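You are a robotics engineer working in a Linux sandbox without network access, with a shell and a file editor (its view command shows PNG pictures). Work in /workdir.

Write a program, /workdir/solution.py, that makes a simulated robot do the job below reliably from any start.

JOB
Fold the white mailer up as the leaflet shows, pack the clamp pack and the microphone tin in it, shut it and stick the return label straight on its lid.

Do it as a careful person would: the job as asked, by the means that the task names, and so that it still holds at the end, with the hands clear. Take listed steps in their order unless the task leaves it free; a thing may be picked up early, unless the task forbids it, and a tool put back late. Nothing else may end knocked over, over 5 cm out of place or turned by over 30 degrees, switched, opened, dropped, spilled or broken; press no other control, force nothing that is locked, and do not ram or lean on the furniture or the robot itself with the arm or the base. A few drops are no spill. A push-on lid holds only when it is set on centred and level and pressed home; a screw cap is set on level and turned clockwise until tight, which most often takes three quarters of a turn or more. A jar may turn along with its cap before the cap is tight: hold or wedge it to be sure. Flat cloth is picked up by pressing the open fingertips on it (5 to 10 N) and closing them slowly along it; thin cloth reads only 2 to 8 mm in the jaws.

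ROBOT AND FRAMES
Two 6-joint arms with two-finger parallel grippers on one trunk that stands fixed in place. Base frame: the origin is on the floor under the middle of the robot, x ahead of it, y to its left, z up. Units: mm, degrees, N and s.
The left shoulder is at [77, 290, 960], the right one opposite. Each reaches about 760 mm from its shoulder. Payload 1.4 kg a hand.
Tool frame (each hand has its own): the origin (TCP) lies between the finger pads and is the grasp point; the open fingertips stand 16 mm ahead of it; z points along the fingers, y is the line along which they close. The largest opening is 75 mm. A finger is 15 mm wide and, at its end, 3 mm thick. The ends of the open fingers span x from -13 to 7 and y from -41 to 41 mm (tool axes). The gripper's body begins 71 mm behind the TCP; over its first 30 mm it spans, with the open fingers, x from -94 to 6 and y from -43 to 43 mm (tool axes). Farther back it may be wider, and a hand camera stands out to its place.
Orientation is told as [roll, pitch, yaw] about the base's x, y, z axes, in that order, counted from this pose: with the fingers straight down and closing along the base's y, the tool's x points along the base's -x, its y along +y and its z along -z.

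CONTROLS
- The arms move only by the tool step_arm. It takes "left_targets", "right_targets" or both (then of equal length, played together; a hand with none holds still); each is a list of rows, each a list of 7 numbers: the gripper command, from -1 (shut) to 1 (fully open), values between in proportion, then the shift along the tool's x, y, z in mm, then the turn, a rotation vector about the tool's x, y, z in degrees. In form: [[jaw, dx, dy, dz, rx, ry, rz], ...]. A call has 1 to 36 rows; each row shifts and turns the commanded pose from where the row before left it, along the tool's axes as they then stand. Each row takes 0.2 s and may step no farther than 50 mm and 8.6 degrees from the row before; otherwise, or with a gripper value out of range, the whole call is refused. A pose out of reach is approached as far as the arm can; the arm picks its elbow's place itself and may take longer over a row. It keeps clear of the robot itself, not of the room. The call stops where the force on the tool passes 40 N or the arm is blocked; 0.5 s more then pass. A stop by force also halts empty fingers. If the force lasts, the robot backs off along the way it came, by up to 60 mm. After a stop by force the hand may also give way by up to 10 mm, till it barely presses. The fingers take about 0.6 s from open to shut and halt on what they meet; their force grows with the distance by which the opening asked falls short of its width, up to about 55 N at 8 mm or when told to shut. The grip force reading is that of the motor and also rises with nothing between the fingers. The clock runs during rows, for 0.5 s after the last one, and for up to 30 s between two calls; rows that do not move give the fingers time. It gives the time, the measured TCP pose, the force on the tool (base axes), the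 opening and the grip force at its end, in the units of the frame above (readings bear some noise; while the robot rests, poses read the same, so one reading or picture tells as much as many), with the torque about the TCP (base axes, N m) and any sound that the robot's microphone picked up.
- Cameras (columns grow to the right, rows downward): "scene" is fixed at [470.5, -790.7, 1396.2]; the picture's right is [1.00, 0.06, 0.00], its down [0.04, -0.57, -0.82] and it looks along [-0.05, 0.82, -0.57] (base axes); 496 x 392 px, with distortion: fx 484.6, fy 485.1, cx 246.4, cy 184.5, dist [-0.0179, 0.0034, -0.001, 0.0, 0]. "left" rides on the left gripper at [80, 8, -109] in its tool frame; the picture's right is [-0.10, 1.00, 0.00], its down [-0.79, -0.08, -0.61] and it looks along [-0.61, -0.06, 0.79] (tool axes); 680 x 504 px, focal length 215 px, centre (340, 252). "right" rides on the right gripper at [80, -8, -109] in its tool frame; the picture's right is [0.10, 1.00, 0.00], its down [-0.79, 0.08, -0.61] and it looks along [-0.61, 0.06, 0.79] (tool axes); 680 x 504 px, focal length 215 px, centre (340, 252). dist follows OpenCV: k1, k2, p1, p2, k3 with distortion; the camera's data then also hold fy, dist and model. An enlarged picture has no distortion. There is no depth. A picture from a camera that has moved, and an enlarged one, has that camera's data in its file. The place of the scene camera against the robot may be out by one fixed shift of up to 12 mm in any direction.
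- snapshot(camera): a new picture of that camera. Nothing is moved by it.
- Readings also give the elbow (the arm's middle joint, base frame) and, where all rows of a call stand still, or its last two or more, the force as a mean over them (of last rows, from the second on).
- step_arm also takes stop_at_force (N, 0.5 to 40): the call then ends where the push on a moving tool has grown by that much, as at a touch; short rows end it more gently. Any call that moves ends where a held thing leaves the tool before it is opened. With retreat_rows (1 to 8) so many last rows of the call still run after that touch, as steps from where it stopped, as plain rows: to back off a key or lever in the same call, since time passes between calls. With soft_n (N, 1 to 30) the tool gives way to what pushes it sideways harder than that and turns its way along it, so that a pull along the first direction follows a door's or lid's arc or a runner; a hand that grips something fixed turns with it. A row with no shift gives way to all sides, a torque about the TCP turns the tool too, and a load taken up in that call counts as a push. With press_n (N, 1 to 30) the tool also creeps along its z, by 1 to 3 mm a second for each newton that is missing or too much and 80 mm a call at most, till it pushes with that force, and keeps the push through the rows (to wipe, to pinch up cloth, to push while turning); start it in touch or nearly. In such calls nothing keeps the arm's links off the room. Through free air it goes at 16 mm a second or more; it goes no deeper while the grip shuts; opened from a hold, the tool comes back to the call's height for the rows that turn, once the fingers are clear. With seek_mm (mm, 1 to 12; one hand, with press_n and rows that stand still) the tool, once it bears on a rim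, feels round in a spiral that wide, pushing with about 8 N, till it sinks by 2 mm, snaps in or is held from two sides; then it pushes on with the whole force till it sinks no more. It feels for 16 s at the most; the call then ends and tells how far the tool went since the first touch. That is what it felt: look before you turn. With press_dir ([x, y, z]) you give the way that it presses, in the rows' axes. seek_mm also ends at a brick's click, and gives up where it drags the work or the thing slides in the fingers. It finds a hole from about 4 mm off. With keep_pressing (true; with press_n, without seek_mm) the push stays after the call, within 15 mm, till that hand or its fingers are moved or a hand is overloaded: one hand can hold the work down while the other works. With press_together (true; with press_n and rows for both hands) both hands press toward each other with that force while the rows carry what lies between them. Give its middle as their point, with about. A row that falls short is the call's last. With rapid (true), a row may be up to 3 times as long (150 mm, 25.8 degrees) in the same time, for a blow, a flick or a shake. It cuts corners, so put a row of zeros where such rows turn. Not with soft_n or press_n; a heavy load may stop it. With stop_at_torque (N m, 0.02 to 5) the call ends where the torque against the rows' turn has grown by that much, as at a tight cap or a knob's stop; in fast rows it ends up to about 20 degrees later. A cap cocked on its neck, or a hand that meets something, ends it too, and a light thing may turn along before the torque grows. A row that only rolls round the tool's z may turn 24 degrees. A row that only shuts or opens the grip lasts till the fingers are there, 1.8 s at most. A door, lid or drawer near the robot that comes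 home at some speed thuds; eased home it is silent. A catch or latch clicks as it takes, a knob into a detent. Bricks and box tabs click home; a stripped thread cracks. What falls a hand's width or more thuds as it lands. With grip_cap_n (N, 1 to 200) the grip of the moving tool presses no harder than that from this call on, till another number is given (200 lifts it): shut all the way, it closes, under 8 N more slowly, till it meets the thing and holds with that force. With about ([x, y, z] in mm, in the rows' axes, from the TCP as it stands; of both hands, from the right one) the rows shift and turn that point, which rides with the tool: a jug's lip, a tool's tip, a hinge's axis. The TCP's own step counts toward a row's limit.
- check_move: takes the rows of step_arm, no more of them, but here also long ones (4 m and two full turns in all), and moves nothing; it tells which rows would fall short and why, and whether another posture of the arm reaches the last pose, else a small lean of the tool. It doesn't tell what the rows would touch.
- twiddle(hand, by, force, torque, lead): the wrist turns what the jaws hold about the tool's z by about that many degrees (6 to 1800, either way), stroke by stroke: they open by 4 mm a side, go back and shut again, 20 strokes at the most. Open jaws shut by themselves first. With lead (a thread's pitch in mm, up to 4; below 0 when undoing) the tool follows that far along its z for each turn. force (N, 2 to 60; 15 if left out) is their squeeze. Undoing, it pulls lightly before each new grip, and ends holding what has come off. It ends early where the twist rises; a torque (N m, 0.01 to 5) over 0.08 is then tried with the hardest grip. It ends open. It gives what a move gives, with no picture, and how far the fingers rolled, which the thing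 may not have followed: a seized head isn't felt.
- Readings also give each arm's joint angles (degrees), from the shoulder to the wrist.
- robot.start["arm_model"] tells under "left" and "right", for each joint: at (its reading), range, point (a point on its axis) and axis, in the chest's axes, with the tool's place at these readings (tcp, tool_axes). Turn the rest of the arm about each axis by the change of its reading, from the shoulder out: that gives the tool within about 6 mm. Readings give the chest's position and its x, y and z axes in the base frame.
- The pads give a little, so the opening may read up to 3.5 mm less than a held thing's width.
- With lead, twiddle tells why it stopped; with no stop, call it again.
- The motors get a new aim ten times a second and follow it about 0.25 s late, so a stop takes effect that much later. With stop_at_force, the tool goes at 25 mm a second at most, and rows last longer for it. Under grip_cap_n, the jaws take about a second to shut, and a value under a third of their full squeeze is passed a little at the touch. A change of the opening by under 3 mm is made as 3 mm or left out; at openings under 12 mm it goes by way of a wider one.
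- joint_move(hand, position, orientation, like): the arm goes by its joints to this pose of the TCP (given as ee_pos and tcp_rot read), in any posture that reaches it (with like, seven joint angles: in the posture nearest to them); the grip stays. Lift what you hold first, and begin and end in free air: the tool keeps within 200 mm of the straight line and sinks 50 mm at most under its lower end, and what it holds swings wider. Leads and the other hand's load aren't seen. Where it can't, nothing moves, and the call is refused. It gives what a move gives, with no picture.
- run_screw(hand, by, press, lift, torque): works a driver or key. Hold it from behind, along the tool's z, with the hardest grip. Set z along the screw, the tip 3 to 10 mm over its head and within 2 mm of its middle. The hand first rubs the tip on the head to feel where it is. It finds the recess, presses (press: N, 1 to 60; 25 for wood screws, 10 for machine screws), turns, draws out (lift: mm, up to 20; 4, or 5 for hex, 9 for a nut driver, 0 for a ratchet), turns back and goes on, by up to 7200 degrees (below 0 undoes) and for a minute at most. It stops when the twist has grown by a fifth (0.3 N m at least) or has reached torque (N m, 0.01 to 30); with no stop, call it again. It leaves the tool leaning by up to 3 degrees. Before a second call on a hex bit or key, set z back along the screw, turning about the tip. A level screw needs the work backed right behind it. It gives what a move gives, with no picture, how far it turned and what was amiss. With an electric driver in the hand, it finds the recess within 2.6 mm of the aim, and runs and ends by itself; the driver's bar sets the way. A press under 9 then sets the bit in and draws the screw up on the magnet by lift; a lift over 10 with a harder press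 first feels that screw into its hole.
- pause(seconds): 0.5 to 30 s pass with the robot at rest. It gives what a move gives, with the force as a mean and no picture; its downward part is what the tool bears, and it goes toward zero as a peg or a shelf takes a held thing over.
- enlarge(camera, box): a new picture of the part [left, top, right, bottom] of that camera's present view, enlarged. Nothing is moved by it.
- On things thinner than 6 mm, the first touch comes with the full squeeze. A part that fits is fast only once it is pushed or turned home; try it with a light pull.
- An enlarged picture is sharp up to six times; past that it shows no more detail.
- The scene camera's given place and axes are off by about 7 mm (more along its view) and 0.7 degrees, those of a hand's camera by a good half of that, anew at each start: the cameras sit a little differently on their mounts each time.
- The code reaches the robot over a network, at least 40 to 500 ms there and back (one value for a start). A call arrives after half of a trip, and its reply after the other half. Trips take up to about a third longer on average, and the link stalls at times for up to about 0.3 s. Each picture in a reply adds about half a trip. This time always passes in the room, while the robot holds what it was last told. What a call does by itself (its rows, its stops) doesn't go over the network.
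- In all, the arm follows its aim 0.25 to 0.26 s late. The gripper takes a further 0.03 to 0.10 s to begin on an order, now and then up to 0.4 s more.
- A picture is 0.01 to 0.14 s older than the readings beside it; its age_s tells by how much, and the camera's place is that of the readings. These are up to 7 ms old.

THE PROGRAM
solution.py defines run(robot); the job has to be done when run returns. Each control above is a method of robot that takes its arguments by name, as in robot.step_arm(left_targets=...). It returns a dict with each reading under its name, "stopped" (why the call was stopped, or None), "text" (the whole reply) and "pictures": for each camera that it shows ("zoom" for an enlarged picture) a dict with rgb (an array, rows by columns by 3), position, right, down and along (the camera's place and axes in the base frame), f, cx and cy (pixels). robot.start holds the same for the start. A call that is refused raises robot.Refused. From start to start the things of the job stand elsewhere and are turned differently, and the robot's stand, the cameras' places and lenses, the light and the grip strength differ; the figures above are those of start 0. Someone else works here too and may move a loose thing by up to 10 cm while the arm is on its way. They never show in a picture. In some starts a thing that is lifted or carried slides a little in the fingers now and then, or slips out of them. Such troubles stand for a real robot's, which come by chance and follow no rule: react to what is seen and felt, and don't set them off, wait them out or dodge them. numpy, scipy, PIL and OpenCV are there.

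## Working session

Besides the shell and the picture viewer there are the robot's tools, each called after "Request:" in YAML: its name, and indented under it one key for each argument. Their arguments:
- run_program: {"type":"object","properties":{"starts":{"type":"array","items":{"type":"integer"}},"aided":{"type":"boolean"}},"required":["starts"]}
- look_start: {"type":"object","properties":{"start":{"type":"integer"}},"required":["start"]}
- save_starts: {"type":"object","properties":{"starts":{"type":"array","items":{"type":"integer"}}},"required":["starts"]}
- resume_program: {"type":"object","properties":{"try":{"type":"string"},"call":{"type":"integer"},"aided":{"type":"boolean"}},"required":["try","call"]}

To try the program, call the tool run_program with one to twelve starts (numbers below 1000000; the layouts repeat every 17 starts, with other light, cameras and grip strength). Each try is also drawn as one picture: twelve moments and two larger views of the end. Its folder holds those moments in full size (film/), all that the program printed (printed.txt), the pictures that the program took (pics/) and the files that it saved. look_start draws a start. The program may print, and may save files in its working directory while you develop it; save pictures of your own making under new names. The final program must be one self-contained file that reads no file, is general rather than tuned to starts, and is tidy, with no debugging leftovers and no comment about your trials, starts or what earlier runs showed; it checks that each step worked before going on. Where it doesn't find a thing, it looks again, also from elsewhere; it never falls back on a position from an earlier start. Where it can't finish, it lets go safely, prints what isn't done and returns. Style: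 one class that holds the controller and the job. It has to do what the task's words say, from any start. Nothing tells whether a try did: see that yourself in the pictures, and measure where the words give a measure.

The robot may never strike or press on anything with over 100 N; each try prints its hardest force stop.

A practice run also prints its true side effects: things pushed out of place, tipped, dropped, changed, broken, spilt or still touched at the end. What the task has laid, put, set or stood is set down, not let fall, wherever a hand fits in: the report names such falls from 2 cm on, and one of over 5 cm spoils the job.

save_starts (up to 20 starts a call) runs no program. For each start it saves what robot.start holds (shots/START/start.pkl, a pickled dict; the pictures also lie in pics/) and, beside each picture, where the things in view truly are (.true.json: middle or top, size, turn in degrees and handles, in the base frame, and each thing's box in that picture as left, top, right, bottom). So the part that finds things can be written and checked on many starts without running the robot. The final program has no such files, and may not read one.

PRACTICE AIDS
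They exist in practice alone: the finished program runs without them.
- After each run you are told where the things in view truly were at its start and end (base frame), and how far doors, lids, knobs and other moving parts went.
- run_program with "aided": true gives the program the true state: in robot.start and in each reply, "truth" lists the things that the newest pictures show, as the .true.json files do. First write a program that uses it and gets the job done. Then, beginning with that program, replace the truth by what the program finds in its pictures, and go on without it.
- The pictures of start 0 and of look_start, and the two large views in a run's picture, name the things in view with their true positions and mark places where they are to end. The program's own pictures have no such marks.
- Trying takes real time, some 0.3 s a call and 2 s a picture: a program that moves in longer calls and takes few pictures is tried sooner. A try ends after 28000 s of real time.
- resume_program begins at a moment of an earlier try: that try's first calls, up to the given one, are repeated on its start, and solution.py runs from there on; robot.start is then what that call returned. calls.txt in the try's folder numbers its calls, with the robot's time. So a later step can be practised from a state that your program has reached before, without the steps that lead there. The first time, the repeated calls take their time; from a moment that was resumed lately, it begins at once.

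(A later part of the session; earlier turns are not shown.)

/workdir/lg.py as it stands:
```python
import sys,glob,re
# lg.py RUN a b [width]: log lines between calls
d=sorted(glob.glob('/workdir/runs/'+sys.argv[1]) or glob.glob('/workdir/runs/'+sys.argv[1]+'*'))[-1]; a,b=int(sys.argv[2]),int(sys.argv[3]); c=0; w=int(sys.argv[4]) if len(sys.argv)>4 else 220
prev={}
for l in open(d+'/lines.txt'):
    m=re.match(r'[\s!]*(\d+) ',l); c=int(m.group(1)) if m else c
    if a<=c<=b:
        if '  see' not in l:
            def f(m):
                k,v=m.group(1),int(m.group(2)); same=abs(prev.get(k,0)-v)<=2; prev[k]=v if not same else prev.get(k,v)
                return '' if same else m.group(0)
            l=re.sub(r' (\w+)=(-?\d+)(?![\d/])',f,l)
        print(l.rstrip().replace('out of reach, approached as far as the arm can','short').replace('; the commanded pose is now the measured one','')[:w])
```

Request:
run_program:
  starts: [102,104,106,112,118]
  aided: true

```text
start 102: the program ran to its end; ended at 940 s after 633 calls; force stops 0; side effects: none; picture: runs/082_start102/film.png
truly, at the start (base frame, mm): white mailer middle [432.0, -6.0, 741.0], turned -121.0 degrees; clamp pack middle [453.0, 277.0, 752.0], turned -25.0 degrees; white mailer inside top [435.0, -8.0, 743.0], turned -121.0 degrees; microphone tin middle [500.0, 360.0, 752.0], turned -29.0 degrees; return label middle [460.0, -315.0, 815.0], turned -101.0 degrees; white mailer left front ear middle [417.0, 122.0, 741.0], turned to -0.0 degrees (shut 90.0, open 0.0); loan tray middle [477.0, 318.0, 744.0], turned -29.0 degrees; white mailer front wall middle [364.0, 35.0, 741.0], turned to 0.0 degrees (shut 90.0, open 0.0); white mailer left wall top middle [506.0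, 117.0, 741.0], turned to -0.0 degrees (shut 90.0, open 0.0); white mailer left outer wall middle [489.0, 90.0, 741.0], turned to -0.0 degrees (shut 90.0, open 0.0); white mailer left inner wall middle [522.0, 144.0, 741.0], turned to -0.0 degrees (shut 90.0, open 0.0); label feeder middle [500.0, -323.0, 777.0], turned -101.0 degrees; white mailer right front ear middle [312.0, -54.0, 741.0], turned to -0.0 degrees (shut 90.0, open 0.0); white mailer left back ear middle [552.0, 41.0, 741.0], turned to 0.0 degrees (shut 90.0, open 0.0); white mailer right inner wall middle [342.0, -156.0, 741.0], turned to -0.0 degrees (shut 90.0, open 0.0); white mailer back wall middle [501.0, -48.0, 741.0], turned to -0.0 degrees (shut 90.0, open 0.0)
truly, at the end (base frame, mm): white mailer middle [561.0, 59.0, 741.0], turned -68.0 degrees; clamp pack middle [565.0, 19.0, 751.0], turned 15.0 degrees; white mailer inside top [564.0, 60.0, 743.0], turned -68.0 degrees; microphone tin middle [543.0, 88.0, 751.0], turned -6.0 degrees; return label middle [460.0, -315.0, 815.0], turned -101.0 degrees; label feeder middle [500.0, -323.0, 777.0], turned -101.0 degrees; loan tray middle [477.0, 318.0, 744.0], turned -29.0 degrees; white mailer left wall top middle [530.0, 133.0, 799.0], turned to 83.5 degrees (shut 90.0, open 0.0); white mailer left front ear middle [503.0, 122.0, 769.0], turned to 89.4 degrees (shut 90.0, open 0.0); white mailer left lid wing middle [531.0, 124.0, 796.0], turned to 89.9 degrees (shut 90.0, open 0.0); white mailer left outer wall middle [529.0, 136.0, 770.0], turned to 89.5 degrees (shut 90.0, open 0.0); white mailer left inner wall middle [532.0, 129.0, 772.0], turned to 95.7 degrees (shut 90.0, open 0.0); white mailer tuck flap middle [519.0, 41.0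, 807.0], turned to 101.7 degrees (shut 90.0, open 0.0)
truly, parts that move: white mailer left front ear turns from 90 (shut) to 0 (open) degrees: -0 at the start, -78.9 to 172 on the way, 89.4 at the end; white mailer front wall turns from 90 (shut) to 0 (open) degrees: 0 at the start, 0 to 161.6 on the way, 89.5 at the end; white mailer left wall top turns from 90 (shut) to 0 (open) degrees: -0 at the start, -0 to 98.5 on the way, 83.5 at the end; white mailer left outer wall turns from 90 (shut) to 0 (open) degrees: -0 at the start, -0 to 90.6 on the way, 89.5 at the end; white mailer left inner wall turns from 90 (shut) to 0 (open) degrees: -0 at the start, -0 to 100.4 on the way, 95.7 at the end; white mailer right front ear turns from 90 (shut) to 0 (open) degrees: -0 at the start, -78.9 to 172 on the way, 89.4 at the end; white mailer left back ear turns from 90 (shut) to 0 (open) degrees: 0 at the start, 0 to 172 on the way, 89.4 at the end; white mailer right inner wall turns from 90 (shut) to 0 (open) degrees: -0 at the start, -0 to 100.7 on the way, 95.5 at the end
solution.py:749: RuntimeWarning: invalid value encountered in divide
  slope = slope.sum(2) / (np.abs(slope).sum(2) + 0.003)
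trouble: the flap does not go into the mailer
trouble: the flap does not go into the mailer
Stopped: a pose is out of reach. Not done: shut the mailer, stick the label on.

start 104: the program ran to its end; ended at 924 s after 545 calls; force stops 0; side effects: none; picture: runs/082_start104/film.png
truly, at the start (base frame, mm): white mailer middle [449.0, 70.0, 741.0], turned -39.0 degrees; clamp pack middle [466.0, 389.0, 752.0], turned 70.0 degrees; white mailer inside top [451.0, 73.0, 743.0], turned -39.0 degrees; microphone tin middle [379.0, 428.0, 752.0], turned 66.0 degrees; return label middle [463.0, -249.0, 815.0], turned -74.0 degrees; white mailer left front ear middle [320.0, 73.0, 741.0], turned to -0.0 degrees (shut 90.0, open 0.0); white mailer left inner wall middle [313.0, 180.0, 741.0], turned to -0.0 degrees (shut 90.0, open 0.0); white mailer front wall middle [398.0, 8.0, 741.0], turned to 0.0 degrees (shut 90.0, open 0.0); white mailer left wall top middle [337.0, 161.0, 741.0], turned to -0.0 degrees (shut 90.0, open 0.0); white mailer left outer wall middle [362.0, 140.0, 741.0], turned to -0.0 degrees (shut 90.0, open 0.0); white mailer left back ear middle [419.0, 195.0, 741.0], turned to 0.0 degrees (shut 90.0, open 0.0); white mailer left lid wing middle [477.0, 252.0, 741.0], turned to 0.0 degrees (shut 90.0, open 0.0); white mailer right front ear middle [479.0, -56.0, 741.0], turned to -0.0 degrees (shut 90.0, open 0.0); loan tray middle [422.0, 409.0, 744.0], turned 66.0 degrees; white mailer back wall middle [499.0, 132.0, 741.0], turned to -0.0 degrees (shut 90.0, open 0.0); white mailer right outer wall middle [536.0, -1.0, 741.0], turned to -0.0 degrees (shut 90.0, open 0.0)
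truly, at the end (base frame, mm): white mailer middle [401.0, 17.0, 741.0], turned -104.0 degrees; clamp pack middle [466.0, 389.0, 752.0], turned 70.0 degrees; white mailer inside top [405.0, 16.0, 743.0], turned -104.0 degrees; microphone tin middle [379.0, 428.0, 752.0], turned 66.0 degrees; return label middle [463.0, -250.0, 815.0], turned -74.0 degrees; loan tray middle [422.0, 409.0, 744.0], turned 66.0 degrees; white mailer right inner wall middle [359.0, -153.0, 742.0], turned to 0.4 degrees (shut 90.0, open 0.0); white mailer left inner wall middle [434.0, 149.0, 785.0], turned to 67.4 degrees (shut 90.0, open 0.0); white mailer left front ear middle [382.0, 123.0, 771.0], turned to 36.9 degrees (shut 90.0, open 0.0); label feeder middle [502.0, -239.0, 777.0], turned -74.0 degrees; white mailer right wall top middle [366.0, -123.0, 742.0], turned to 0.2 degrees (shut 90.0, open 0.0); white mailer left wall top middle [435.0, 155.0, 756.0], turned to 27.8 degrees (shut 90.0, open 0.0); white mailer right outer wall middle [374.0, -92.0, 742.0], turned to 0.4 degrees (shut 90.0, open 0.0); white mailer right front ear middle [348.0, -50.0, 773.0], turned to 95.5 degrees (shut 90.0, open 0.0); white mailer left outer wall middle [428.0, 125.0, 748.0], turned to 12.5 degrees (shut 90.0, open 0.0); white mailer right back ear middle [438.0, -78.0, 776.0], turned to 81.4 degrees (shut 90.0, open 0.0)
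truly, parts that move: white mailer left front ear turns from 90 (shut) to 0 (open) degrees: -0 at the start, -78.9 to 172 on the way, 36.9 at the end; white mailer left inner wall turns from 90 (shut) to 0 (open) degrees: -0 at the start, -0 to 117.3 on the way, 67.4 at the end; white mailer front wall turns from 90 (shut) to 0 (open) degrees: 0 at the start, 0 to 161.6 on the way, 77.9 at the end; white mailer left wall top turns from 90 (shut) to 0 (open) degrees: -0 at the start, -0 to 64.1 on the way, 27.8 at the end; white mailer left outer wall turns from 90 (shut) to 0 (open) degrees: -0 at the start, -0 to 95.1 on the way, 12.5 at the end; white mailer left back ear turns from 90 (shut) to 0 (open) degrees: 0 at the start, 0 to 171.6 on the way, 93.6 at the end; white mailer left lid wing turns from 90 (shut) to 0 (open) degrees: 0 at the start, 0 to 1.3 on the way, 1.2 at the end; white mailer right front ear turns from 90 (shut) to 0 (open) degrees: -0 at the start, -78.9 to 172 on the way, 95.5 at the end
Stopped: the left wall is not latched. Not done: fold the mailer up, pack the clamp pack, pack the microphone tin, shut the mailer, stick the label on.

start 106: the program ran to its end; ended at 529 s after 316 calls; force stops 0; side effects: none; picture: runs/082_start106/film.png
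truly, at the start (base frame, mm): white mailer middle [419.0, -56.0, 741.0], turned -113.0 degrees; clamp pack middle [552.0, 277.0, 752.0], turned -140.0 degrees; white mailer inside top [423.0, -58.0, 743.0], turned -113.0 degrees; microphone tin middle [608.0, 199.0, 752.0], turned -144.0 degrees; return label middle [565.0, -444.0, 815.0], turned -76.0 degrees; white mailer right front ear middle [306.0, -119.0, 741.0], turned to -0.0 degrees (shut 90.0, open 0.0); white mailer right wall top middle [362.0, -188.0, 741.0], turned to -0.0 degrees (shut 90.0, open 0.0); white mailer right outer wall middle [375.0, -159.0, 741.0], turned to -0.0 degrees (shut 90.0, open 0.0); white mailer right inner wall middle [350.0, -217.0, 741.0], turned to -0.0 degrees (shut 90.0, open 0.0); white mailer front wall middle [346.0, -25.0, 741.0], turned to 0.0 degrees (shut 90.0, open 0.0); white mailer right back ear middle [451.0, -181.0, 741.0], turned to 0.0 degrees (shut 90.0, open 0.0); white mailer back wall middle [493.0, -88.0, 741.0], turned to -0.0 degrees (shut 90.0, open 0.0); white mailer right lid wing middle [528.0, -204.0, 741.0], turned to 0.0 degrees (shut 90.0, open 0.0); white mailer left front ear middle [387.0, 69.0, 741.0], turned to -0.0 degrees (shut 90.0, open 0.0); white mailer left outer wall middle [463.0, 47.0, 741.0], turned to -0.0 degrees (shut 90.0, open 0.0); white mailer lid middle [564.0, -119.0, 741.0], turned to -0.0 degrees (shut 90.0, open 0.0)
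truly, at the end (base frame, mm): white mailer middle [390.0, -15.0, 742.0], turned -90.0 degrees; clamp pack middle [552.0, 277.0, 752.0], turned -140.0 degrees; white mailer inside top [394.0, -15.0, 743.0], turned -90.0 degrees; microphone tin middle [608.0, 199.0, 752.0], turned -144.0 degrees; return label middle [565.0, -444.0, 815.0], turned -76.0 degrees; white mailer right inner wall middle [389.0, -189.0, 749.0], turned to 0.2 degrees (shut 90.0, open 0.0); white mailer right front ear middle [327.0, -115.0, 768.0], turned to -24.2 degrees (shut 90.0, open 0.0); white mailer left inner wall middle [390.0, 160.0, 743.0], turned to -0.0 degrees (shut 90.0, open 0.0); white mailer right wall top middle [389.0, -158.0, 746.0], turned to 0.6 degrees (shut 90.0, open 0.0); white mailer left wall top middle [390.0, 129.0, 742.0], turned to -0.0 degrees (shut 90.0, open 0.0); white mailer left front ear middle [359.0, 63.0, 770.0], turned to 96.6 degrees (shut 90.0, open 0.0); white mailer right outer wall middle [389.0, -127.0, 744.0], turned to 4.1 degrees (shut 90.0, open 0.0); white mailer left outer wall middle [390.0, 97.0, 742.0], turned to 0.7 degrees (shut 90.0, open 0.0); white mailer front wall middle [336.0, -15.0, 770.0], turned to 86.7 degrees (shut 90.0, open 0.0); white mailer right back ear middle [468.0, -117.0, 742.0], turned to 1.6 degrees (shut 90.0, open 0.0); white mailer left back ear middle [468.0, 63.0, 764.0], turned to 93.8 degrees (shut 90.0, open 0.0)
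truly, parts that move: white mailer right front ear turns from 90 (shut) to 0 (open) degrees: -0 at the start, -78.9 to -0 on the way, -24.2 at the end; white mailer right wall top turns from 90 (shut) to 0 (open) degrees: -0 at the start, -0 to 0.6 on the way, 0.6 at the end; white mailer right outer wall turns from 90 (shut) to 0 (open) degrees: -0 at the start, -0 to 16.9 on the way, 4.1 at the end; white mailer right inner wall turns from 90 (shut) to 0 (open) degrees: -0 at the start, -0 to 0.2 on the way, 0.2 at the end; white mailer front wall turns from 90 (shut) to 0 (open) degrees: 0 at the start, 0 to 161.5 on the way, 86.7 at the end; white mailer right back ear turns from 90 (shut) to 0 (open) degrees: 0 at the start, 0 to 9 on the way, 1.6 at the end; white mailer back wall turns from 90 (shut) to 0 (open) degrees: -0 at the start, -0.1 to 0.6 on the way, -0.1 at the end; white mailer right lid wing turns from 90 (shut) to 0 (open) degrees: 0 at the start, 0 to 1.2 on the way, 1.2 at the end
Stopped: the right front ear is not folded. Not done: fold the mailer up, pack the clamp pack, pack the microphone tin, shut the mailer, stick the label on.

start 112: the program ran to its end; ended at 541 s after 390 calls; force stops 0; side effects: none; picture: runs/082_start112/film.png
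truly, at the start (base frame, mm): white mailer middle [249.0, 96.0, 741.0], turned -105.0 degrees; clamp pack middle [449.0, 229.0, 752.0], turned -3.0 degrees; white mailer inside top [253.0, 95.0, 743.0], turned -105.0 degrees; microphone tin middle [461.0, 325.0, 752.0], turned -7.0 degrees; return label middle [330.0, -317.0, 815.0], turned -68.0 degrees; white mailer right back ear middle [299.0, -23.0, 741.0], turned to 0.0 degrees (shut 90.0, open 0.0); white mailer right lid wing middle [379.0, -34.0, 741.0], turned to 0.0 degrees (shut 90.0, open 0.0); loan tray middle [455.0, 277.0, 744.0], turned -7.0 degrees; white mailer left inner wall middle [293.0, 265.0, 741.0], turned to -0.0 degrees (shut 90.0, open 0.0); white mailer left wall top middle [285.0, 235.0, 741.0], turned to -0.0 degrees (shut 90.0, open 0.0); white mailer right wall top middle [212.0, -44.0, 741.0], turned to -0.0 degrees (shut 90.0, open 0.0); white mailer right inner wall middle [205.0, -73.0, 741.0], turned to -0.0 degrees (shut 90.0, open 0.0); white mailer left back ear middle [351.0, 175.0, 741.0], turned to 0.0 degrees (shut 90.0, open 0.0); white mailer right outer wall middle [221.0, -13.0, 741.0], turned to -0.0 degrees (shut 90.0, open 0.0); white mailer left outer wall middle [277.0, 204.0, 741.0], turned to -0.0 degrees (shut 90.0, open 0.0); white mailer back wall middle [326.0, 75.0, 741.0], turned to -0.0 degrees (shut 90.0, open 0.0)
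truly, at the end (base frame, mm): white mailer middle [337.0, -27.0, 741.0], turned -85.0 degrees; clamp pack middle [480.0, 232.0, 752.0], turned 8.0 degrees; white mailer inside top [341.0, -26.0, 743.0], turned -85.0 degrees; microphone tin middle [474.0, 328.0, 752.0], turned 4.0 degrees; return label middle [330.0, -318.0, 815.0], turned -68.0 degrees; label feeder middle [367.0, -302.0, 777.0], turned -68.0 degrees; white mailer right inner wall middle [352.0, -201.0, 742.0], turned to 0.3 degrees (shut 90.0, open 0.0); white mailer right wall top middle [350.0, -170.0, 742.0], turned to 0.2 degrees (shut 90.0, open 0.0); white mailer left inner wall middle [321.0, 147.0, 747.0], turned to 0.6 degrees (shut 90.0, open 0.0); white mailer right front ear middle [315.0, -108.0, 768.0], turned to 91.8 degrees (shut 90.0, open 0.0); white mailer right outer wall middle [347.0, -138.0, 742.0], turned to 0.0 degrees (shut 90.0, open 0.0); white mailer left wall top middle [323.0, 116.0, 745.0], turned to 0.4 degrees (shut 90.0, open 0.0); white mailer right back ear middle [401.0, -100.0, 776.0], turned to 91.7 degrees (shut 90.0, open 0.0); loan tray middle [478.0, 280.0, 744.0], turned 4.0 degrees; white mailer right lid wing middle [477.0, -107.0, 812.0], turned to 1.1 degrees (shut 90.0, open 0.0); white mailer left outer wall middle [326.0, 85.0, 743.0], turned to 3.0 degrees (shut 90.0, open 0.0)
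truly, parts that move: white mailer right back ear turns from 90 (shut) to 0 (open) degrees: 0 at the start, 0 to 168.6 on the way, 91.7 at the end; white mailer right lid wing turns from 90 (shut) to 0 (open) degrees: 0 at the start, 0 to 1.2 on the way, 1.1 at the end; white mailer left inner wall turns from 90 (shut) to 0 (open) degrees: -0 at the start, -0 to 0.6 on the way, 0.6 at the end; white mailer left wall top turns from 90 (shut) to 0 (open) degrees: -0 at the start, -0 to 0.6 on the way, 0.4 at the end; white mailer right wall top turns from 90 (shut) to 0 (open) degrees: -0 at the start, -0 to 2.5 on the way, 0.2 at the end; white mailer right inner wall turns from 90 (shut) to 0 (open) degrees: -0 at the start, -0 to 1 on the way, 0.3 at the end; white mailer left back ear turns from 90 (shut) to 0 (open) degrees: 0 at the start, 0 to 170.8 on the way, 89.1 at the end; white mailer right outer wall turns from 90 (shut) to 0 (open) degrees: -0 at the start, -0 to 13.8 on the way, 0 at the end
trouble: stopped in row 1 (left hand): the arm was blocked (arm near the other arm); the commanded pose is now the measured one
trouble: the mailer does not look as it should
Stopped: the mailer does not look as it should. Not done: fold the mailer up, pack the clamp pack, pack the microphone tin, shut the mailer, stick the label on.

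start 118: the program ran to its end; ended at 725 s after 458 calls; force stops 0; side effects: none; picture: runs/082_start118/film.png
truly, at the start (base frame, mm): white mailer middle [272.0, 2.0, 741.0], turned -67.0 degrees; clamp pack middle [346.0, 419.0, 752.0], turned 162.0 degrees; white mailer inside top [276.0, 4.0, 743.0], turned -67.0 degrees; microphone tin middle [310.0, 330.0, 752.0], turned 158.0 degrees; return label middle [298.0, -301.0, 815.0], turned -88.0 degrees; white mailer right outer wall middle [317.0, -101.0, 741.0], turned to -0.0 degrees (shut 90.0, open 0.0); white mailer front wall middle [199.0, -29.0, 741.0], turned to 0.0 degrees (shut 90.0, open 0.0); white mailer right front ear middle [241.0, -123.0, 741.0], turned to -0.0 degrees (shut 90.0, open 0.0); white mailer right wall top middle [329.0, -130.0, 741.0], turned to -0.0 degrees (shut 90.0, open 0.0); white mailer back wall middle [346.0, 34.0, 741.0], turned to -0.0 degrees (shut 90.0, open 0.0); white mailer right back ear middle [385.0, -60.0, 741.0], turned to 0.0 degrees (shut 90.0, open 0.0); white mailer right inner wall middle [342.0, -158.0, 741.0], turned to -0.0 degrees (shut 90.0, open 0.0); white mailer left lid wing middle [381.0, 150.0, 741.0], turned to 0.0 degrees (shut 90.0, open 0.0); white mailer left back ear middle [304.0, 127.0, 741.0], turned to 0.0 degrees (shut 90.0, open 0.0); white mailer left front ear middle [159.0, 65.0, 741.0], turned to -0.0 degrees (shut 90.0, open 0.0); white mailer left outer wall middle [228.0, 105.0, 741.0], turned to -0.0 degrees (shut 90.0, open 0.0)
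truly, at the end (base frame, mm): white mailer middle [315.0, -12.0, 764.0], turned -94.0 degrees; clamp pack middle [346.0, 419.0, 752.0], turned 162.0 degrees; white mailer inside top [319.0, -13.0, 764.0], turned -94.0 degrees; microphone tin middle [310.0, 330.0, 752.0], turned 158.0 degrees; return label middle [298.0, -301.0, 815.0], turned -88.0 degrees; label feeder middle [338.0, -299.0, 777.0], turned -88.0 degrees; loan tray middle [328.0, 375.0, 744.0], turned 158.0 degrees; white mailer right inner wall middle [303.0, -187.0, 767.0], turned to 0.8 degrees (shut 90.0, open 0.0); white mailer left inner wall middle [330.0, 162.0, 770.0], turned to 0.2 degrees (shut 90.0, open 0.0); white mailer right wall top middle [305.0, -156.0, 765.0], turned to 0.9 degrees (shut 90.0, open 0.0); white mailer left wall top middle [327.0, 131.0, 768.0], turned to 0.4 degrees (shut 90.0, open 0.0); white mailer right front ear middle [294.0, -89.0, 803.0], turned to 94.4 degrees (shut 90.0, open 0.0); white mailer right outer wall middle [307.0, -124.0, 765.0], turned to 1.1 degrees (shut 90.0, open 0.0); white mailer left front ear middle [305.0, 72.0, 803.0], turned to 80.8 degrees (shut 90.0, open 0.0); white mailer left outer wall middle [323.0, 99.0, 766.0], turned to 4.4 degrees (shut 90.0, open 0.0); white mailer right back ear middle [382.0, -100.0, 764.0], turned to 82.1 degrees (shut 90.0, open 0.0)
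truly, parts that move: white mailer right outer wall turns from 90 (shut) to 0 (open) degrees: -0 at the start, -0 to 13.4 on the way, 1.1 at the end; white mailer front wall turns from 90 (shut) to 0 (open) degrees: 0 at the start, 0 to 160.9 on the way, 86.7 at the end; white mailer right front ear turns from 90 (shut) to 0 (open) degrees: -0 at the start, -77.9 to 172 on the way, 94.4 at the end; white mailer right wall top turns from 90 (shut) to 0 (open) degrees: -0 at the start, -0 to 1.7 on the way, 0.9 at the end; white mailer back wall turns from 90 (shut) to 0 (open) degrees: -0 at the start, -0.3 to 66.7 on the way, 26 at the end; white mailer right back ear turns from 90 (shut) to 0 (open) degrees: 0 at the start, 0 to 170.9 on the way, 82.1 at the end; white mailer right inner wall turns from 90 (shut) to 0 (open) degrees: -0 at the start, -0 to 0.9 on the way, 0.8 at the end; white mailer left lid wing turns from 90 (shut) to 0 (open) degrees: 0 at the start, 0 to 0.2 on the way, 0.2 at the end
trouble: right hand out of reach, approached as far as the arm can: row 1 (row 1: the arm would meet the other arm; short by 7.0 mm and 3.0 degrees)
trouble: right hand out of reach, approached as far as the arm can: row 1 (row 1: the arm would meet the other arm; short by 34.0 mm and 6.0 degrees)
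trouble: the mailer does not look as it should
trouble: right hand out of reach, approached as far as the arm can: row 1 (row 1: the arm would meet the other arm; short by 13.0 mm and 6.0 degrees)
trouble: the mailer does not look as it should
Stopped: the mailer does not look as it should. Not done: fold the mailer up, pack the clamp pack, pack the microphone tin, shut the mailer, stick the label on.
```

```bash
cd /workdir; python3 sumr.py 082
```

```text
== 102 (layout 0) front front LFE LBE LBE RFE RBE RBE back LO RO LW LW RW RW flap lid lid | minq 0.09 | last call 627
    packed clamp pack 0.71 [ -9.8 -26.7  20. ]
    packed microphone tin 0.85 [-5.6 18.1 20. ]
    508   see q0.28 moved 5 err 1,-4,-1 lid=90/0 flap=85/129
    510   see q0.26 moved 5 err 0,1,-0 lid=6/5 flap=79/156
    510 trouble in shut: the flap does not go into the mailer
    577   see q0.11 moved 9 err 6,-1,3
    602   see q0.31 moved 16 err -0,2,-0 lid=88/69 flap=86/103
    604   see q0.30 moved 16 err 0,2,-1 lid=89/69 flap=86/105
    606   see q0.32 moved 15 err 0,1,-0 lid=88/70 flap=87/102
    608   see q0.27 moved 17 err 1,-4,0 lid=88/71 flap=88/102
    610   see q0.27 moved 16 err 1,-4,0 lid=88/71 flap=87/102
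    612   see q0.25 moved 19 err -0,-3,-0 lid=88/71 flap=87/102
    614   see q0.25 moved 20 err -1,2,-1 lid=89/71 flap=85/102
    617   see q0.17 moved 17 err -1,-1,-1 lid=90/71 flap=95/102
    619   see q0.23 moved 19 err -0,2,-0 lid=91/71 flap=84/102
    619 trouble in shut: the flap does not go into the mailer
    627 STOPPED a pose is out of reach F=90 lid=71 flap=102 RFe=89 RBe=89 Ro=90 Lt=84 Rt=84 Ri=96 Lw=90 Rw=91 |box -0,2,1 y-0 t0
== 104 (layout 2) front front LFE LBE LBE RFE RBE RBE back LO LO LO LO LO LO | minq 0.10 | last call 538
    407   see q0.25 moved 8 err 2,-0,-0 B=73/73 Lo=3 Lt=-15 Li=21/0
    430   see q0.20 moved 7 err 3,-2,1 B=74/73 Lo=5 Lt=-14 Li=27/0
    458   see q0.25 moved 9 err 3,-1,-0 B=74/74 Lo=4 Lt=-13 Li=24/0
    487   see q0.17 moved 3 err 5,-5,-1 B=74/74 Lo=53 Lt=34/32 Li=16/68
    510   see q0.23 moved 13 err 3,-5,-0 B=77/74 Lo=8 Lt=78/32 Li=19/68
    538   see q0.26 moved 9 err 4,-4,1 B=75/74 Lo=11 Lt=73/28 Li=21/67
    538 STOPPED the left wall is not latched F=77 B=74 RFe=95 RBe=82 Lt=28 Li=67 Rw=1 |box 4,-4,1 y1 t0
== 106 (layout 4) front front LFE LBE LBE RFE RFE RFE RFE | minq 0.41 | last call 310
    310 STOPPED the right front ear is not folded F=87 LFe=97 RFe=-24 LBe=94 Lo=1 Ro=4 |box 1,-0,2 y1 t0
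== 112 (layout 10) front front LFE LBE LBE RFE RBE RBE back back | minq 0.15 | last call 381
    dodge left 18
    320 trouble in raise_back: stopped in row 1 (left hand): the arm was blocked (arm near the other arm)
    334   see q0.15 moved 38 err 6,0,-1 B=-2
    338   see q0.29 moved 1 err 6,-1,0
    344   see q0.19 moved 2 err 8,-2,-1
    374 trouble in roll_side: the mailer does not look as it should
    381 STOPPED the mailer does not look as it should F=91 B=82 RFe=96 LBe=89 RBe=95 Lw=1 Rw=1 |box -40,-14,1 y7 t0
    dodge right 6
== 118 (layout 16) front front LFE LBE LBE RFE RBE RBE back LO | minq 0.08 | last call 452
    dodge right 12
    dodge right 12
    323 trouble in raise_back: right hand short: row 1 (row 1: the arm would meet the other arm; short by 7.0 mm and 3.0 degrees)
    338   see q0.08 moved 82 err 6,-3,0 B=-3
    342   see q0.31 moved 7 err 7,4,1
    357 trouble in raise_back: right hand short: row 1 (row 1: the arm would meet the other arm; short by 34.0 mm and 6.0 degrees)
    380 trouble in hold_for_side: the mailer does not look as it should
    394   see q0.08 moved 105 err 8,0,-1 B=-1/26 Lo=6/5 Lt=-15/0 Li=25/0
    399   see q0.30 moved 6 err 10,4,1
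    dodge right 12
    421 trouble in raise_back: right hand short: row 1 (row 1: the arm would meet the other arm; short by 13.0 mm and 6.0 degrees)
    438 trouble in hold_for_side: the mailer does not look as it should
    452 STOPPED the mailer does not look as it should LFe=81 RFe=94 LBe=90 RBe=82 Lo=4 Ro=1 Rt=1 Ri=1 |box -11,-1,24 y-4 t26
```

```bash
cd /workdir; python3 lg.py 082_start102 296 627 170 | grep -v -E "^ *6(0[5-9]|1[0-8])"
```

```text
299 gripped R(68,-83,39) d(-1,2,-3) r(1,1,-0) F(0,1,1) w2 F=90 B=23 LFe=95 RFe=97 RBe=89 Lo=5 |box 4,-3,2 y1 t0
300 swung R(31,-82,34) d(-1,2,-1) r(-0,-1,1) F(2,-1,2) w2 B=79 LBe=94 |box 4,-3,2 y1 t1
306   see q0.32 moved 3 err 1,-0,0 B=80/80
306 > back @353,-12,1 |box 1,-0,1 y0 t0
308 carried R(26,-81,33) d(4,-2,-3) r(-0,-0,-0) F(-2,-2,2) w2 |box -5,-1,2 y3 t0
310   see q0.36 moved 6 err 1,-1,0
311 tilted R(30,-89,32) d(1,1,2) r(1,-0,-0) F(2,1,2) w2 RBe=86 Ro=11 |box 5,-2,18 y-2 t11
312 under L(-15,182,25) d(-1,-0,-3) r(0,1,0) F(0,0,1) w0 |box 5,-2,18 y-2 t11
313 down L(-19,175,25) d(3,0,3) r(0,-1,0) F(0,1,-2) w0 Lo=17 Ro=2 Lt=7 Li=6 |box 4,-1,2 y-1 t0
315 a L(-19,77,98) d(3,-0,1) r(-0,-0,1) F(-1,1,2) w9 B=87 RBe=91 Lo=90 |box -1,-5,2 y3 t0
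316   see q0.24 moved 7 err 1,1,1
317 b L(-14,67,63) d(5,0,-2) r(1,-0,1) F(-1,4,3) w64 Lt=38 Li=13 |box -1,-0,1 y2 t0
318 d L(-15,70,43) d(6,2,5) r(1,-1,0) F(1,-1,1) w30 RBe=94 Lt=98 Li=21 |box -3,-3,1 y3 t0
319 f L(-8,70,28) d(-1,1,-5) r(1,-0,-1) F(-3,3,5) w32 Li=58 |box -3,-3,1 y3 t0
   ! 320 heard: click
320 i L(-4,77,23) d(-5,4,1) r(1,1,0) F(3,-0,-1) w10 LFe=90 LBe=90 Lt=80 Li=100 |box 3,-4,2 y-0 t0
   ! 321 stopped in row 4 (left hand): the held thing left the tool
322 j L(-17,82,10) d(8,-2,14) r(-1,-2,1) F(3,-4,0) w10 |box 1,0,1 y1 t0
323 squeezed L(-18,83,15) d(9,-3,9) r(-0,-2,0) F(1,0,-3) w9 RBe=91 Lt=83 |box -0,4,3 y1 t1
324 open L(-16,84,17) d(7,-4,7) r(-1,-2,-0) F(3,-1,-3) w30 Li=96 |box -0,4,2 y1 t1
   poor fit 0.17
330   see q0.17 moved 5 err 1,-1,0 Lo=91
330 > left outer @380,-9,6 |box 1,-1,2 y0 t1
336 gripped L(0,80,37) d(2,-0,-4) r(-0,-0,-0) F(-1,1,2) w9 |box 1,-1,2 y0 t1
340   see q0.31 moved 3 err 1,1,0
341 carried L(1,82,37) d(-0,1,-0) r(0,-0,-0) F(1,-1,-1) w9 |box 1,1,2 y0 t1
343   see q0.31 moved 1 err 1,-0,0
344 tilted L(0,96,34) d(2,-2,0) r(-1,-0,0) F(0,-1,4) w9 |box 1,7,34 y-1 t23
345 under R(-16,-164,77) d(0,-1,-1) r(-0,-0,-1) F(1,-1,1) w0 |box 1,7,34 y-1 t23
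346 down R(-17,-140,57) d(1,0,-1) r(-0,-0,-1) F(1,-2,1) w0 Ro=41 Rt=7 Ri=6 |box 4,-0,4 y0 t1
348 a R(-20,-79,95) d(4,2,4) r(0,-1,-1) F(-0,-1,1) w10 Ro=90 |box 4,-0,2 y0 t1
349   see q0.26 moved 6 err -1,-4,0
350 b R(-19,-69,58) d(10,1,3) r(-0,-2,-2) F(-2,-7,5) w65 Rt=45 Ri=13 |box -1,-2,1 y0 t0
351 d R(-19,-72,37) d(10,-0,11) r(-0,-2,-1) F(1,-1,2) w31 Rt=99 Ri=32 |box -1,0,1 y0 t0
352 f R(-16,-73,25) d(7,1,-3) r(-0,-1,0) F(-4,-4,4) w32 Ri=59 |box -1,0,1 y0 t0
   ! 353 heard: click
353 i R(-8,-78,25) d(-1,-3,-1) r(0,0,-1) F(1,2,1) w10 RFe=90 Rt=80 Ri=101 |box 2,3,1 y2 t0
   ! 354 stopped in row 4 (right hand): the held thing left the tool
355 j R(-18,-80,13) d(9,-0,11) r(-0,-2,-1) F(2,2,3) w10 Ri=98 |box 1,1,1 y1 t0
356 squeezed R(-18,-82,17) d(9,2,7) r(-0,-2,-1) F(-0,-1,-1) w9 Rt=83 |box 1,-2,3 y1 t1
357 open R(-15,-81,19) d(6,1,5) r(-0,-2,-1) F(-1,-1,0) w30 |box 1,-2,2 y1 t0
362   see q0.27 moved 0 err -0,-2,-0 Ro=88
362 > right outer @389,38,1 |box -0,-2,1 y-0 t0
369   see q0.32 moved 2 err 1,0,-0
371   match clamp pack 0.79 err [-1.9  1.   8.5] true yaw -26 tilt 0
   find clamp pack 0.79 [454.  272.  760.5] 156
374   match clamp pack 0.71 err [-1.9 -1.   8.5] true yaw -26 tilt 0
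   refind 0.71 [ 0. -2.  0.] -2
377 picked L(69,231,7) d(0,0,0) r(-0,-1,0) F(1,0,1) w39 |box 1,0,1 y-0 t0
379 carried L(-10,175,44) d(4,0,6) r(-0,-2,1) F(2,-0,-2) w39 |box 1,0,1 y-0 t0
380 carried L(-12,-27,86) d(6,-2,2) r(-0,-1,1) F(0,1,0) w39 |box 1,0,1 y-0 t0
382 set L(-7,-32,7) d(7,1,0) r(-0,-1,1) F(-0,1,5) w39 |box 1,0,1 y-0 t0
388   see q0.32 moved 2 err 1,0,-0
388   match clamp pack 0.71 err [-3.3  2.9  9. ] true yaw -3 tilt 0
388   match clamp pack 0.57 err [-2.  -4.7  9. ] true yaw -3 tilt 0
   packed clamp pack 0.71 [ -9.8 -26.7  20. ]
390   match microphone tin 0.79 err [-1.9  2.7  8.5] true yaw -31 tilt 0
   find microphone tin 0.79 [502.  356.  760.5] 8
394   match microphone tin 0.78 err [-0.9  1.6  8.5] true yaw -31 tilt 0
   refind 0.78 [ 1. -1.  0.] -1
397 picked L(124,317,7) d(0,1,-1) r(-0,-1,1) F(0,0,2) w47 |box 1,0,1 y-0 t0
399 carried L(-12,176,44) d(6,-1,6) r(-0,-2,1) F(3,-0,-1) w47 |box 1,0,1 y-0 t0
400 carried L(-11,30,87) d(5,-2,1) r(0,-1,1) F(-3,3,-0) w47 |box 1,0,1 y-0 t0
402 set L(-7,25,6) d(6,1,1) r(-0,-1,1) F(-0,1,6) w47 |box 1,0,1 y-0 t0
408   see q0.33 moved 1 err 2,0,0
408   match microphone tin 0.62 err [-2.8  3.3  9. ] true yaw -36 tilt 0
408   match microphone tin 0.85 err [-3.1 -7.2  9. ] true yaw -36 tilt 0
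   packed microphone tin 0.85 [-5.6 18.1 20. ]
411   see q0.23 moved 3 err 2,-2,0
413 gripped R(-52,-40,39) d(1,-1,-3) r(-1,-1,-0) F(1,-1,1) w2 |box 2,-1,1 y0 t0
418 gripped L(52,92,115) d(-1,0,-2) r(-0,-0,1) F(-0,1,2) w2 |box 2,-1,1 y0 t0
419 bent L(32,66,116) d(-0,2,-3) r(0,0,0) F(-3,4,2) w2 Lw=101 |box 2,-1,1 y0 t0
   poor fit 0.16
427   see q0.16 moved 3 err 1,-0,-1 Lw=49
427 > left wing @388,36,1 |box 1,-0,1 y-1 t0
431 pushed L(40,41,111) d(3,4,-1) r(-0,-1,1) F(-1,2,2) w34 lid=-2 Lw=138 |box 1,-0,1 y-1 t0
432 flat L(47,36,110) d(1,-2,-0) r(-0,-0,0) F(-4,2,3) w7 Lw=172 |box 1,-0,1 y-1 t0
   poor fit 0.20
439   see q0.20 moved 0 err 1,1,0 Lw=87
439 > left wing @387,36,1 B=90 |box 1,1,1 y0 t0
445   see q0.32 moved 1 err 2,2,0
   poor fit 0.13
450   see q0.13 moved 2 err 1,-0,-0
452 gripped L(-53,39,39) d(1,3,-3) r(0,-1,0) F(0,1,1) w2 Lw=90 |box 1,-1,2 y-0 t0
458 gripped R(51,-91,116) d(1,-1,-3) r(-0,-0,-0) F(0,-1,2) w2 |box 1,-1,1 y-0 t0
459 bent R(33,-69,119) d(-1,1,-6) r(-0,1,0) F(-2,-6,1) w2 Rw=101 |box 1,-0,1 y-0 t0
466   see q0.27 moved 2 err -0,-2,-0 Rw=51
466 > right wing @389,39,2 |box -0,-2,1 y-0 t0
471 pushed R(40,-42,113) d(3,-3,-3) r(-0,-0,-1) F(0,-2,1) w34 Rw=140 |box -0,-2,1 y-0 t0
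472 flat R(46,-38,112) d(2,4,-2) r(-0,-0,-0) F(-0,-4,1) w7 lid=1 Rw=172 |box -0,-2,2 y-0 t0
478   see q0.28 moved 0 err -0,-2,0 Rw=88
478 > right wing @389,38,1 |box -0,-2,1 y0 t0
485 gripped R(50,-46,173) d(1,0,2) r(-0,-1,-0) F(2,1,1) w2 Rw=92 |box -1,-1,1 y-1 t0
486 bent R(57,-46,161) d(1,0,-2) r(-1,-1,0) F(-2,-1,4) w2 lid=-7 flap=89 |box 1,-1,1 y0 t0
494   see q0.27 moved 2 err -1,-1,1 flap=40
494 > flap @390,39,0 lid=-1 |box -1,-1,1 y1 t0
501 down R(39,-26,153) d(13,3,5) r(1,-3,-0) F(-5,-4,3) w50 lid=5 flap=96 |box -3,-2,1 y-1 t0
504 corner R(35,-26,137) d(12,7,19) r(3,-4,-0) F(1,0,0) w32 flap=129 |box -3,-2,1 y-1 t0
508   see q0.28 moved 5 err 1,-4,-1 lid=90/0 flap=85/129
508 lid 0 122 R(38,-29,137) d(12,6,19) r(3,-4,-0) F(-2,-2,-1) w32 |box 1,-4,1 y-1 t0
510   see q0.26 moved 5 err 0,1,-0 lid=6/5 flap=79/156
510 lid 0 150 R(36,-22,121) d(6,3,8) r(1,-2,-0) F(-1,0,3) w20 flap=156 |box 0,1,1 y-0 t0
510 trouble in shut: the flap does not go into the mailer L(-7,210,135) d(-1,1,-0) r(-1,-0,1) F(-2,-0,1) w30 R(36,-22,121) d(6,3,8) r(1,-2,-0) F(-1,0,3) w20 |box 0,1,1 y-
   poor fit 0.07
524   see q0.28 moved 51 err -1,0,-0 lid=1/1 flap=90/90
524 > lid @389,-13,-13 lid=1 flap=90 |box -1,0,1 y-0 t0
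   poor fit 0.09
529   see q0.09 moved 5 err -1,5,-2
531 gripped L(-55,39,38) d(3,2,-2) r(0,-1,1) F(-1,1,2) w2 |box -2,6,1 y-1 t0
533 carried L(-55,39,38) d(-1,6,0) r(0,-0,1) F(0,0,0) w2 |box -3,3,2 y-2 t0
535   see q0.34 moved 8 err 1,-3,-0
542 down R(41,-23,155) d(8,4,12) r(1,-2,-1) F(-4,-4,-1) w51 flap=100 |box -1,-0,1 y-1 t0
545 corner R(31,-26,141) d(10,9,16) r(2,-3,-0) F(-5,-3,-1) w31 flap=125 |box -1,-0,2 y-1 t0
549   see q0.30 moved 2 err 0,1,-1 lid=-0/2 flap=123/124
549 lid 1 122 R(33,-25,141) d(9,9,16) r(2,-3,-0) F(-4,-2,0) w32 |box 0,1,1 y-1 t0
551   see q0.32 moved 1 err 1,-0,-1 lid=12/13 flap=140/138
551 lid 19 122 R(19,-26,123) d(-6,1,5) r(0,0,-1) F(4,2,3) w32 lid=13 flap=138 |box 1,-0,1 y-1 t0
553   see q0.30 moved 4 err 1,-0,-1 lid=22/23 flap=142/140
553 lid 37 122 R(9,-26,113) d(-10,1,-2) r(-0,1,-0) F(4,2,3) w32 lid=23 |box 1,-0,1 y-1 t0
555   see q0.33 moved 2 err 0,2,-1 lid=46/47 flap=135/134
555 lid 55 122 R(-12,-23,94) d(-6,1,-4) r(-0,1,1) F(1,0,4) w36 lid=47 flap=134 |box 0,2,1 y-1 t0
557   see q0.43 moved 0 err -0,2,-1 lid=69/69 flap=136/130
557 lid 73 122 R(-22,-24,72) d(0,-1,-5) r(-1,0,0) F(-1,-0,4) w36 lid=69 flap=130 |box -0,2,1 y-1 t0
558 taken L(2,43,77) d(3,-1,2) r(-1,-1,1) F(-1,-1,4) w0 |box -0,2,1 y-1 t0
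560 out R(-57,-48,130) d(0,-2,2) r(0,-1,-1) F(3,2,-2) w46 flap=103 |box -1,1,1 y0 t0
561 press L(-1,43,57) d(2,-1,3) r(-1,-1,1) F(0,0,5) w0 lid=91 flap=91 |box -1,1,1 y0 t0
562 press L(-1,44,56) d(2,-2,4) r(-1,-1,0) F(-1,-1,8) w0 |box -1,1,1 y0 t0
563 press L(-1,45,56) d(2,-3,5) r(-1,-1,0) F(2,-1,13) w0 |box -1,1,1 y0 t0
572   see q0.34 moved 3 err 0,-0,-0 lid=63/63 flap=106/104
572 > lid @376,52,-2 lid=63 flap=104 |box 0,-0,1 y-0 t0
   poor fit 0.11
577   see q0.11 moved 9 err 6,-1,3
579 gripped L(-36,29,58) d(-16,12,-21) r(3,3,1) F(-2,3,9) w2 lid=92 flap=90 |box 20,-24,2 y-0 t0
582 carried L(-36,29,59) d(6,10,-7) r(2,-0,1) F(-3,-0,2) w2 |box 15,-27,2 y-2 t0
   poor fit 0.00
585   see q0.21 moved 32 err 1,1,1
593 down R(-33,-35,78) d(12,19,19) r(3,-4,0) F(-1,-3,1) w57 |box 8,-12,1 y1 t0
596 corner R(-18,-26,78) d(-9,9,-6) r(-1,-1,2) F(1,-9,9) w37 |box 8,-13,2 y1 t0
600   see q0.42 moved 14 err 1,0,-1 lid=82/83 flap=91/96
600 lid 63 122 R(-52,-24,62) d(10,5,10) r(1,-3,-1) F(-0,-0,2) w36 lid=83 flap=96 |box 1,0,1 y-1 t0
602   see q0.31 moved 16 err -0,2,-0 lid=88/69 flap=86/103
602 lid 42 146 R(-34,-29,88) d(17,6,14) r(2,-3,-0) F(-3,-1,1) w23 lid=69 flap=103 |box -0,2,1 y-0 t0
604   see q0.30 moved 16 err 0,2,-1 lid=89/69 flap=86/105
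604 lid 42 150 R(-34,-28,90) d(18,5,12) r(2,-4,-1) F(-4,-1,2) w21 |box 0,2,1 y-1 t0
   poor fit 0.17
619   see q0.23 moved 19 err -0,2,-0 lid=91/71 flap=84/102
619 lid 42 150 R(-35,-21,89) d(16,-1,14) r(1,-4,-0) F(-2,1,1) w21 |box -0,2,1 y-0 t0
619 trouble in shut: the flap does not go into the mailer L(-86,220,136) d(-1,2,-1) r(-0,-0,1) F(-1,-0,0) w30 R(-35,-21,89) d(16,-1,14) r(1,-4,-0) F(-2,1,1) w21 |box -0,2
627 STOPPED a pose is out of reach |box -0,2,1 y-0 t0
```

```bash
cd /workdir; for r in 080_start5 080_start13 080_start1; do echo $r; grep -n -E "down R|corner|lid [0-9]|taken| out |press|> lid|> flap|click" runs/$r/lines.txt | sed -E 's/ (F|B|LFe|RFe|LBe|RBe|Lo|Ro|Lt|Rt|Li|Ri)=-?[0-9]+//g' | tail -16 | cut -c1-150; done; tail -3 runs/080_start5/lines.txt | cut -c1-200; for r in 075 076 078; do echo $r; cat runs/${r}_start0/lines.txt 2>/dev/null | sed -E 's/ (F|B|LFe|RFe|LBe|RBe|Lo|Ro|Lt|Rt|Li|Ri)=-?[0-9]+//g' | tail -14 | cut -c1-150; done
```

```text
080_start5
67:clicks 1
74:327 down R(-14,-143,60) d(-2,3,-4) r(-0,1,-0) F(1,-1,1) w0 Lw=1 |box 2,1,4 y0 t2
80:   ! 337 heard: click
85:clicks 1
118:478 > lid @383,36,1 lid=-1 Lw=93 |box 0,0,2 y0 t0
119:484 down R(43,-22,153) d(7,2,5) r(-0,-2,-0) F(1,3,5) w44 lid=2 flap=104 Lw=93 Rw=92 |box 0,0,1 y0 t0
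120:485 corner R(33,-21,144) d(4,-5,-0) r(-1,-1,-1) F(2,4,6) w26 lid=6 flap=121 Lw=93 Rw=92 |box 0,0,1 y0 t0
121:492 lid 22 R(13,-21,134) d(-3,-5,-4) r(-2,0,-1) F(3,3,6) w26 lid=18 flap=126 Lw=93 Rw=92 |box 0,0,1 y0 t0
122:496 lid 45 R(-17,-22,108) d(3,-4,-1) r(-1,-1,-1) F(0,2,5) w28 lid=47 flap=122 Lw=93 Rw=92 |box -1,0,1 y0 t0
123:500 lid 68 R(-33,-27,73) d(8,1,4) r(-1,-2,-1) F(-1,0,4) w30 lid=76 flap=105 Lw=93 Rw=92 |box 4,-3,1 y1 t0
124:504 taken L(-1,47,71) d(6,-5,8) r(-2,-2,0) F(-1,1,3) w0 lid=77 flap=104 Lw=93 Rw=92 |box -0,-1,1 y0 t0
125:505 out R(-68,-49,134) d(-0,0,3) r(-0,-1,-0) F(2,1,-0) w45 lid=77 flap=100 Lw=93 |box -1,-1,1 y0 t0
126:506 press L(-2,47,56) d(3,-5,5) r(-2,-1,0) F(-1,1,6) w0 lid=92 flap=88 Lw=93 |box -1,0,1 y0 t0
127:507 press L(-2,48,56) d(4,-6,5) r(-2,-1,0) F(2,1,11) w0 lid=92 flap=88 Lw=93 |box -1,0,1 y0 t0
128:508 press L(-2,49,55) d(4,-7,6) r(-2,-1,0) F(1,0,15) w0 lid=92 flap=88 Lw=93 |box -1,0,1 y0 t0
130:514 > lid @385,33,2 Lw=93 Rw=92 |box 0,0,1 y0 t0
080_start13
75:327 down R(-15,-140,58) d(-1,-0,-2) r(-0,-0,-1) F(0,-2,2) w0 Lw=1 |box 3,-0,5 y0 t2
84:   ! 342 heard: click
85:342 pressed R(-13,-68,54) d(4,2,6) r(-0,-2,-1) F(1,0,9) w0 Rw=1 |box 1,1,1 y0 t0
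86:clicks 1
120:486 > lid @386,43,1 lid=-1 Lw=91 |box 0,0,1 y0 t0
121:492 down R(44,-22,159) d(6,2,-1) r(-1,-2,-1) F(0,2,6) w44 lid=3 flap=91 Lw=91 Rw=91 |box 0,0,1 y0 t0
122:493 corner R(31,-22,148) d(6,-4,-5) r(-2,-1,-1) F(-3,-1,3) w27 lid=7 flap=110 Lw=91 Rw=91 |box 0,0,1 y0 t0
123:500 lid 22 R(11,-21,136) d(-1,-5,-6) r(-3,0,-1) F(-0,-2,4) w27 lid=18 flap=118 Lw=91 Rw=91 |box 0,0,1 y0 t0
124:504 lid 45 R(-26,-24,101) d(13,-2,6) r(-2,-3,-2) F(1,2,3) w28 lid=56 flap=104 Lw=91 Rw=91 |box 1,-1,1 y0 t0
125:508 lid 68 R(-26,-17,94) d(1,-9,-17) r(-4,0,-1) F(-3,-1,10) w29 lid=61 flap=100 Lw=91 Rw=91 |box 8,4,1 y1 t0
126:512 taken L(17,43,81) d(-11,-1,-2) r(-1,2,-0) F(0,-0,4) w0 lid=61 flap=100 Lw=91 Rw=91 |box 0,0,1 y0 t0
127:513 out R(-65,-47,159) d(0,1,-0) r(-2,-1,-1) F(2,3,-0) w45 lid=67 flap=69 Lw=91 Rw=91 |box -0,-2,1 y1 t0
128:514 press L(7,45,62) d(-5,-3,-1) r(-1,1,-0) F(2,1,8) w0 lid=85 flap=59 Lw=91 Rw=91 |box -0,-2,1 y1 t0
129:515 press L(7,46,60) d(-5,-4,0) r(-1,1,-0) F(0,0,11) w0 lid=85 flap=55 Lw=91 Rw=91 |box -0,-2,1 y1 t0
130:516 press L(7,47,59) d(-5,-5,2) r(-2,1,-0) F(1,1,16) w0 lid=86 flap=52 Lw=91 Rw=91 |box -0,-2,1 y1 t0
132:522 > lid @390,44,6 Lw=91 Rw=91 |box 0,0,1 y0 t0
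080_start1
61:   ! 299 heard: click
66:clicks 1
73:325 down R(-13,-139,60) d(-3,-1,-4) r(-0,1,-0) F(0,-1,1) w0 Lw=1 |box 4,1,4 y0 t2
83:   ! 341 heard: click
84:341 pressed R(-12,-67,56) d(3,1,4) r(1,-1,0) F(2,3,9) w0 Rw=1 |box 1,2,1 y1 t0
85:clicks 1
554 smooth L(32,-2,62) d(2,2,-2) r(-0,-1,0) F(-0,-1,8) w24 F=89 B=91 lid=92 flap=88 RBe=90 Lt=81 Rt=82 Li=98 Ri=97 Lw=93 Rw=92 |box 0,0,1 y0 t0
556 smooth L(-20,1,59) d(3,-1,1) r(-0,-1,0) F(-1,2,7) w24 F=89 B=91 lid=92 flap=88 LFe=89 Lt=81 Rt=82 Li=98 Ri=97 Lw=93 Rw=92 |box 0,0,1 y0 t0
558 smooth L(-38,2,58) d(4,-2,2) r(-0,-1,0) F(-1,1,6) w24 F=89 lid=92 flap=88 LFe=89 RFe=89 Lt=81 Rt=82 Li=98 Ri=97 Lw=93 Rw=92 |box 0,0,1 y0 t0
075
076
078
```

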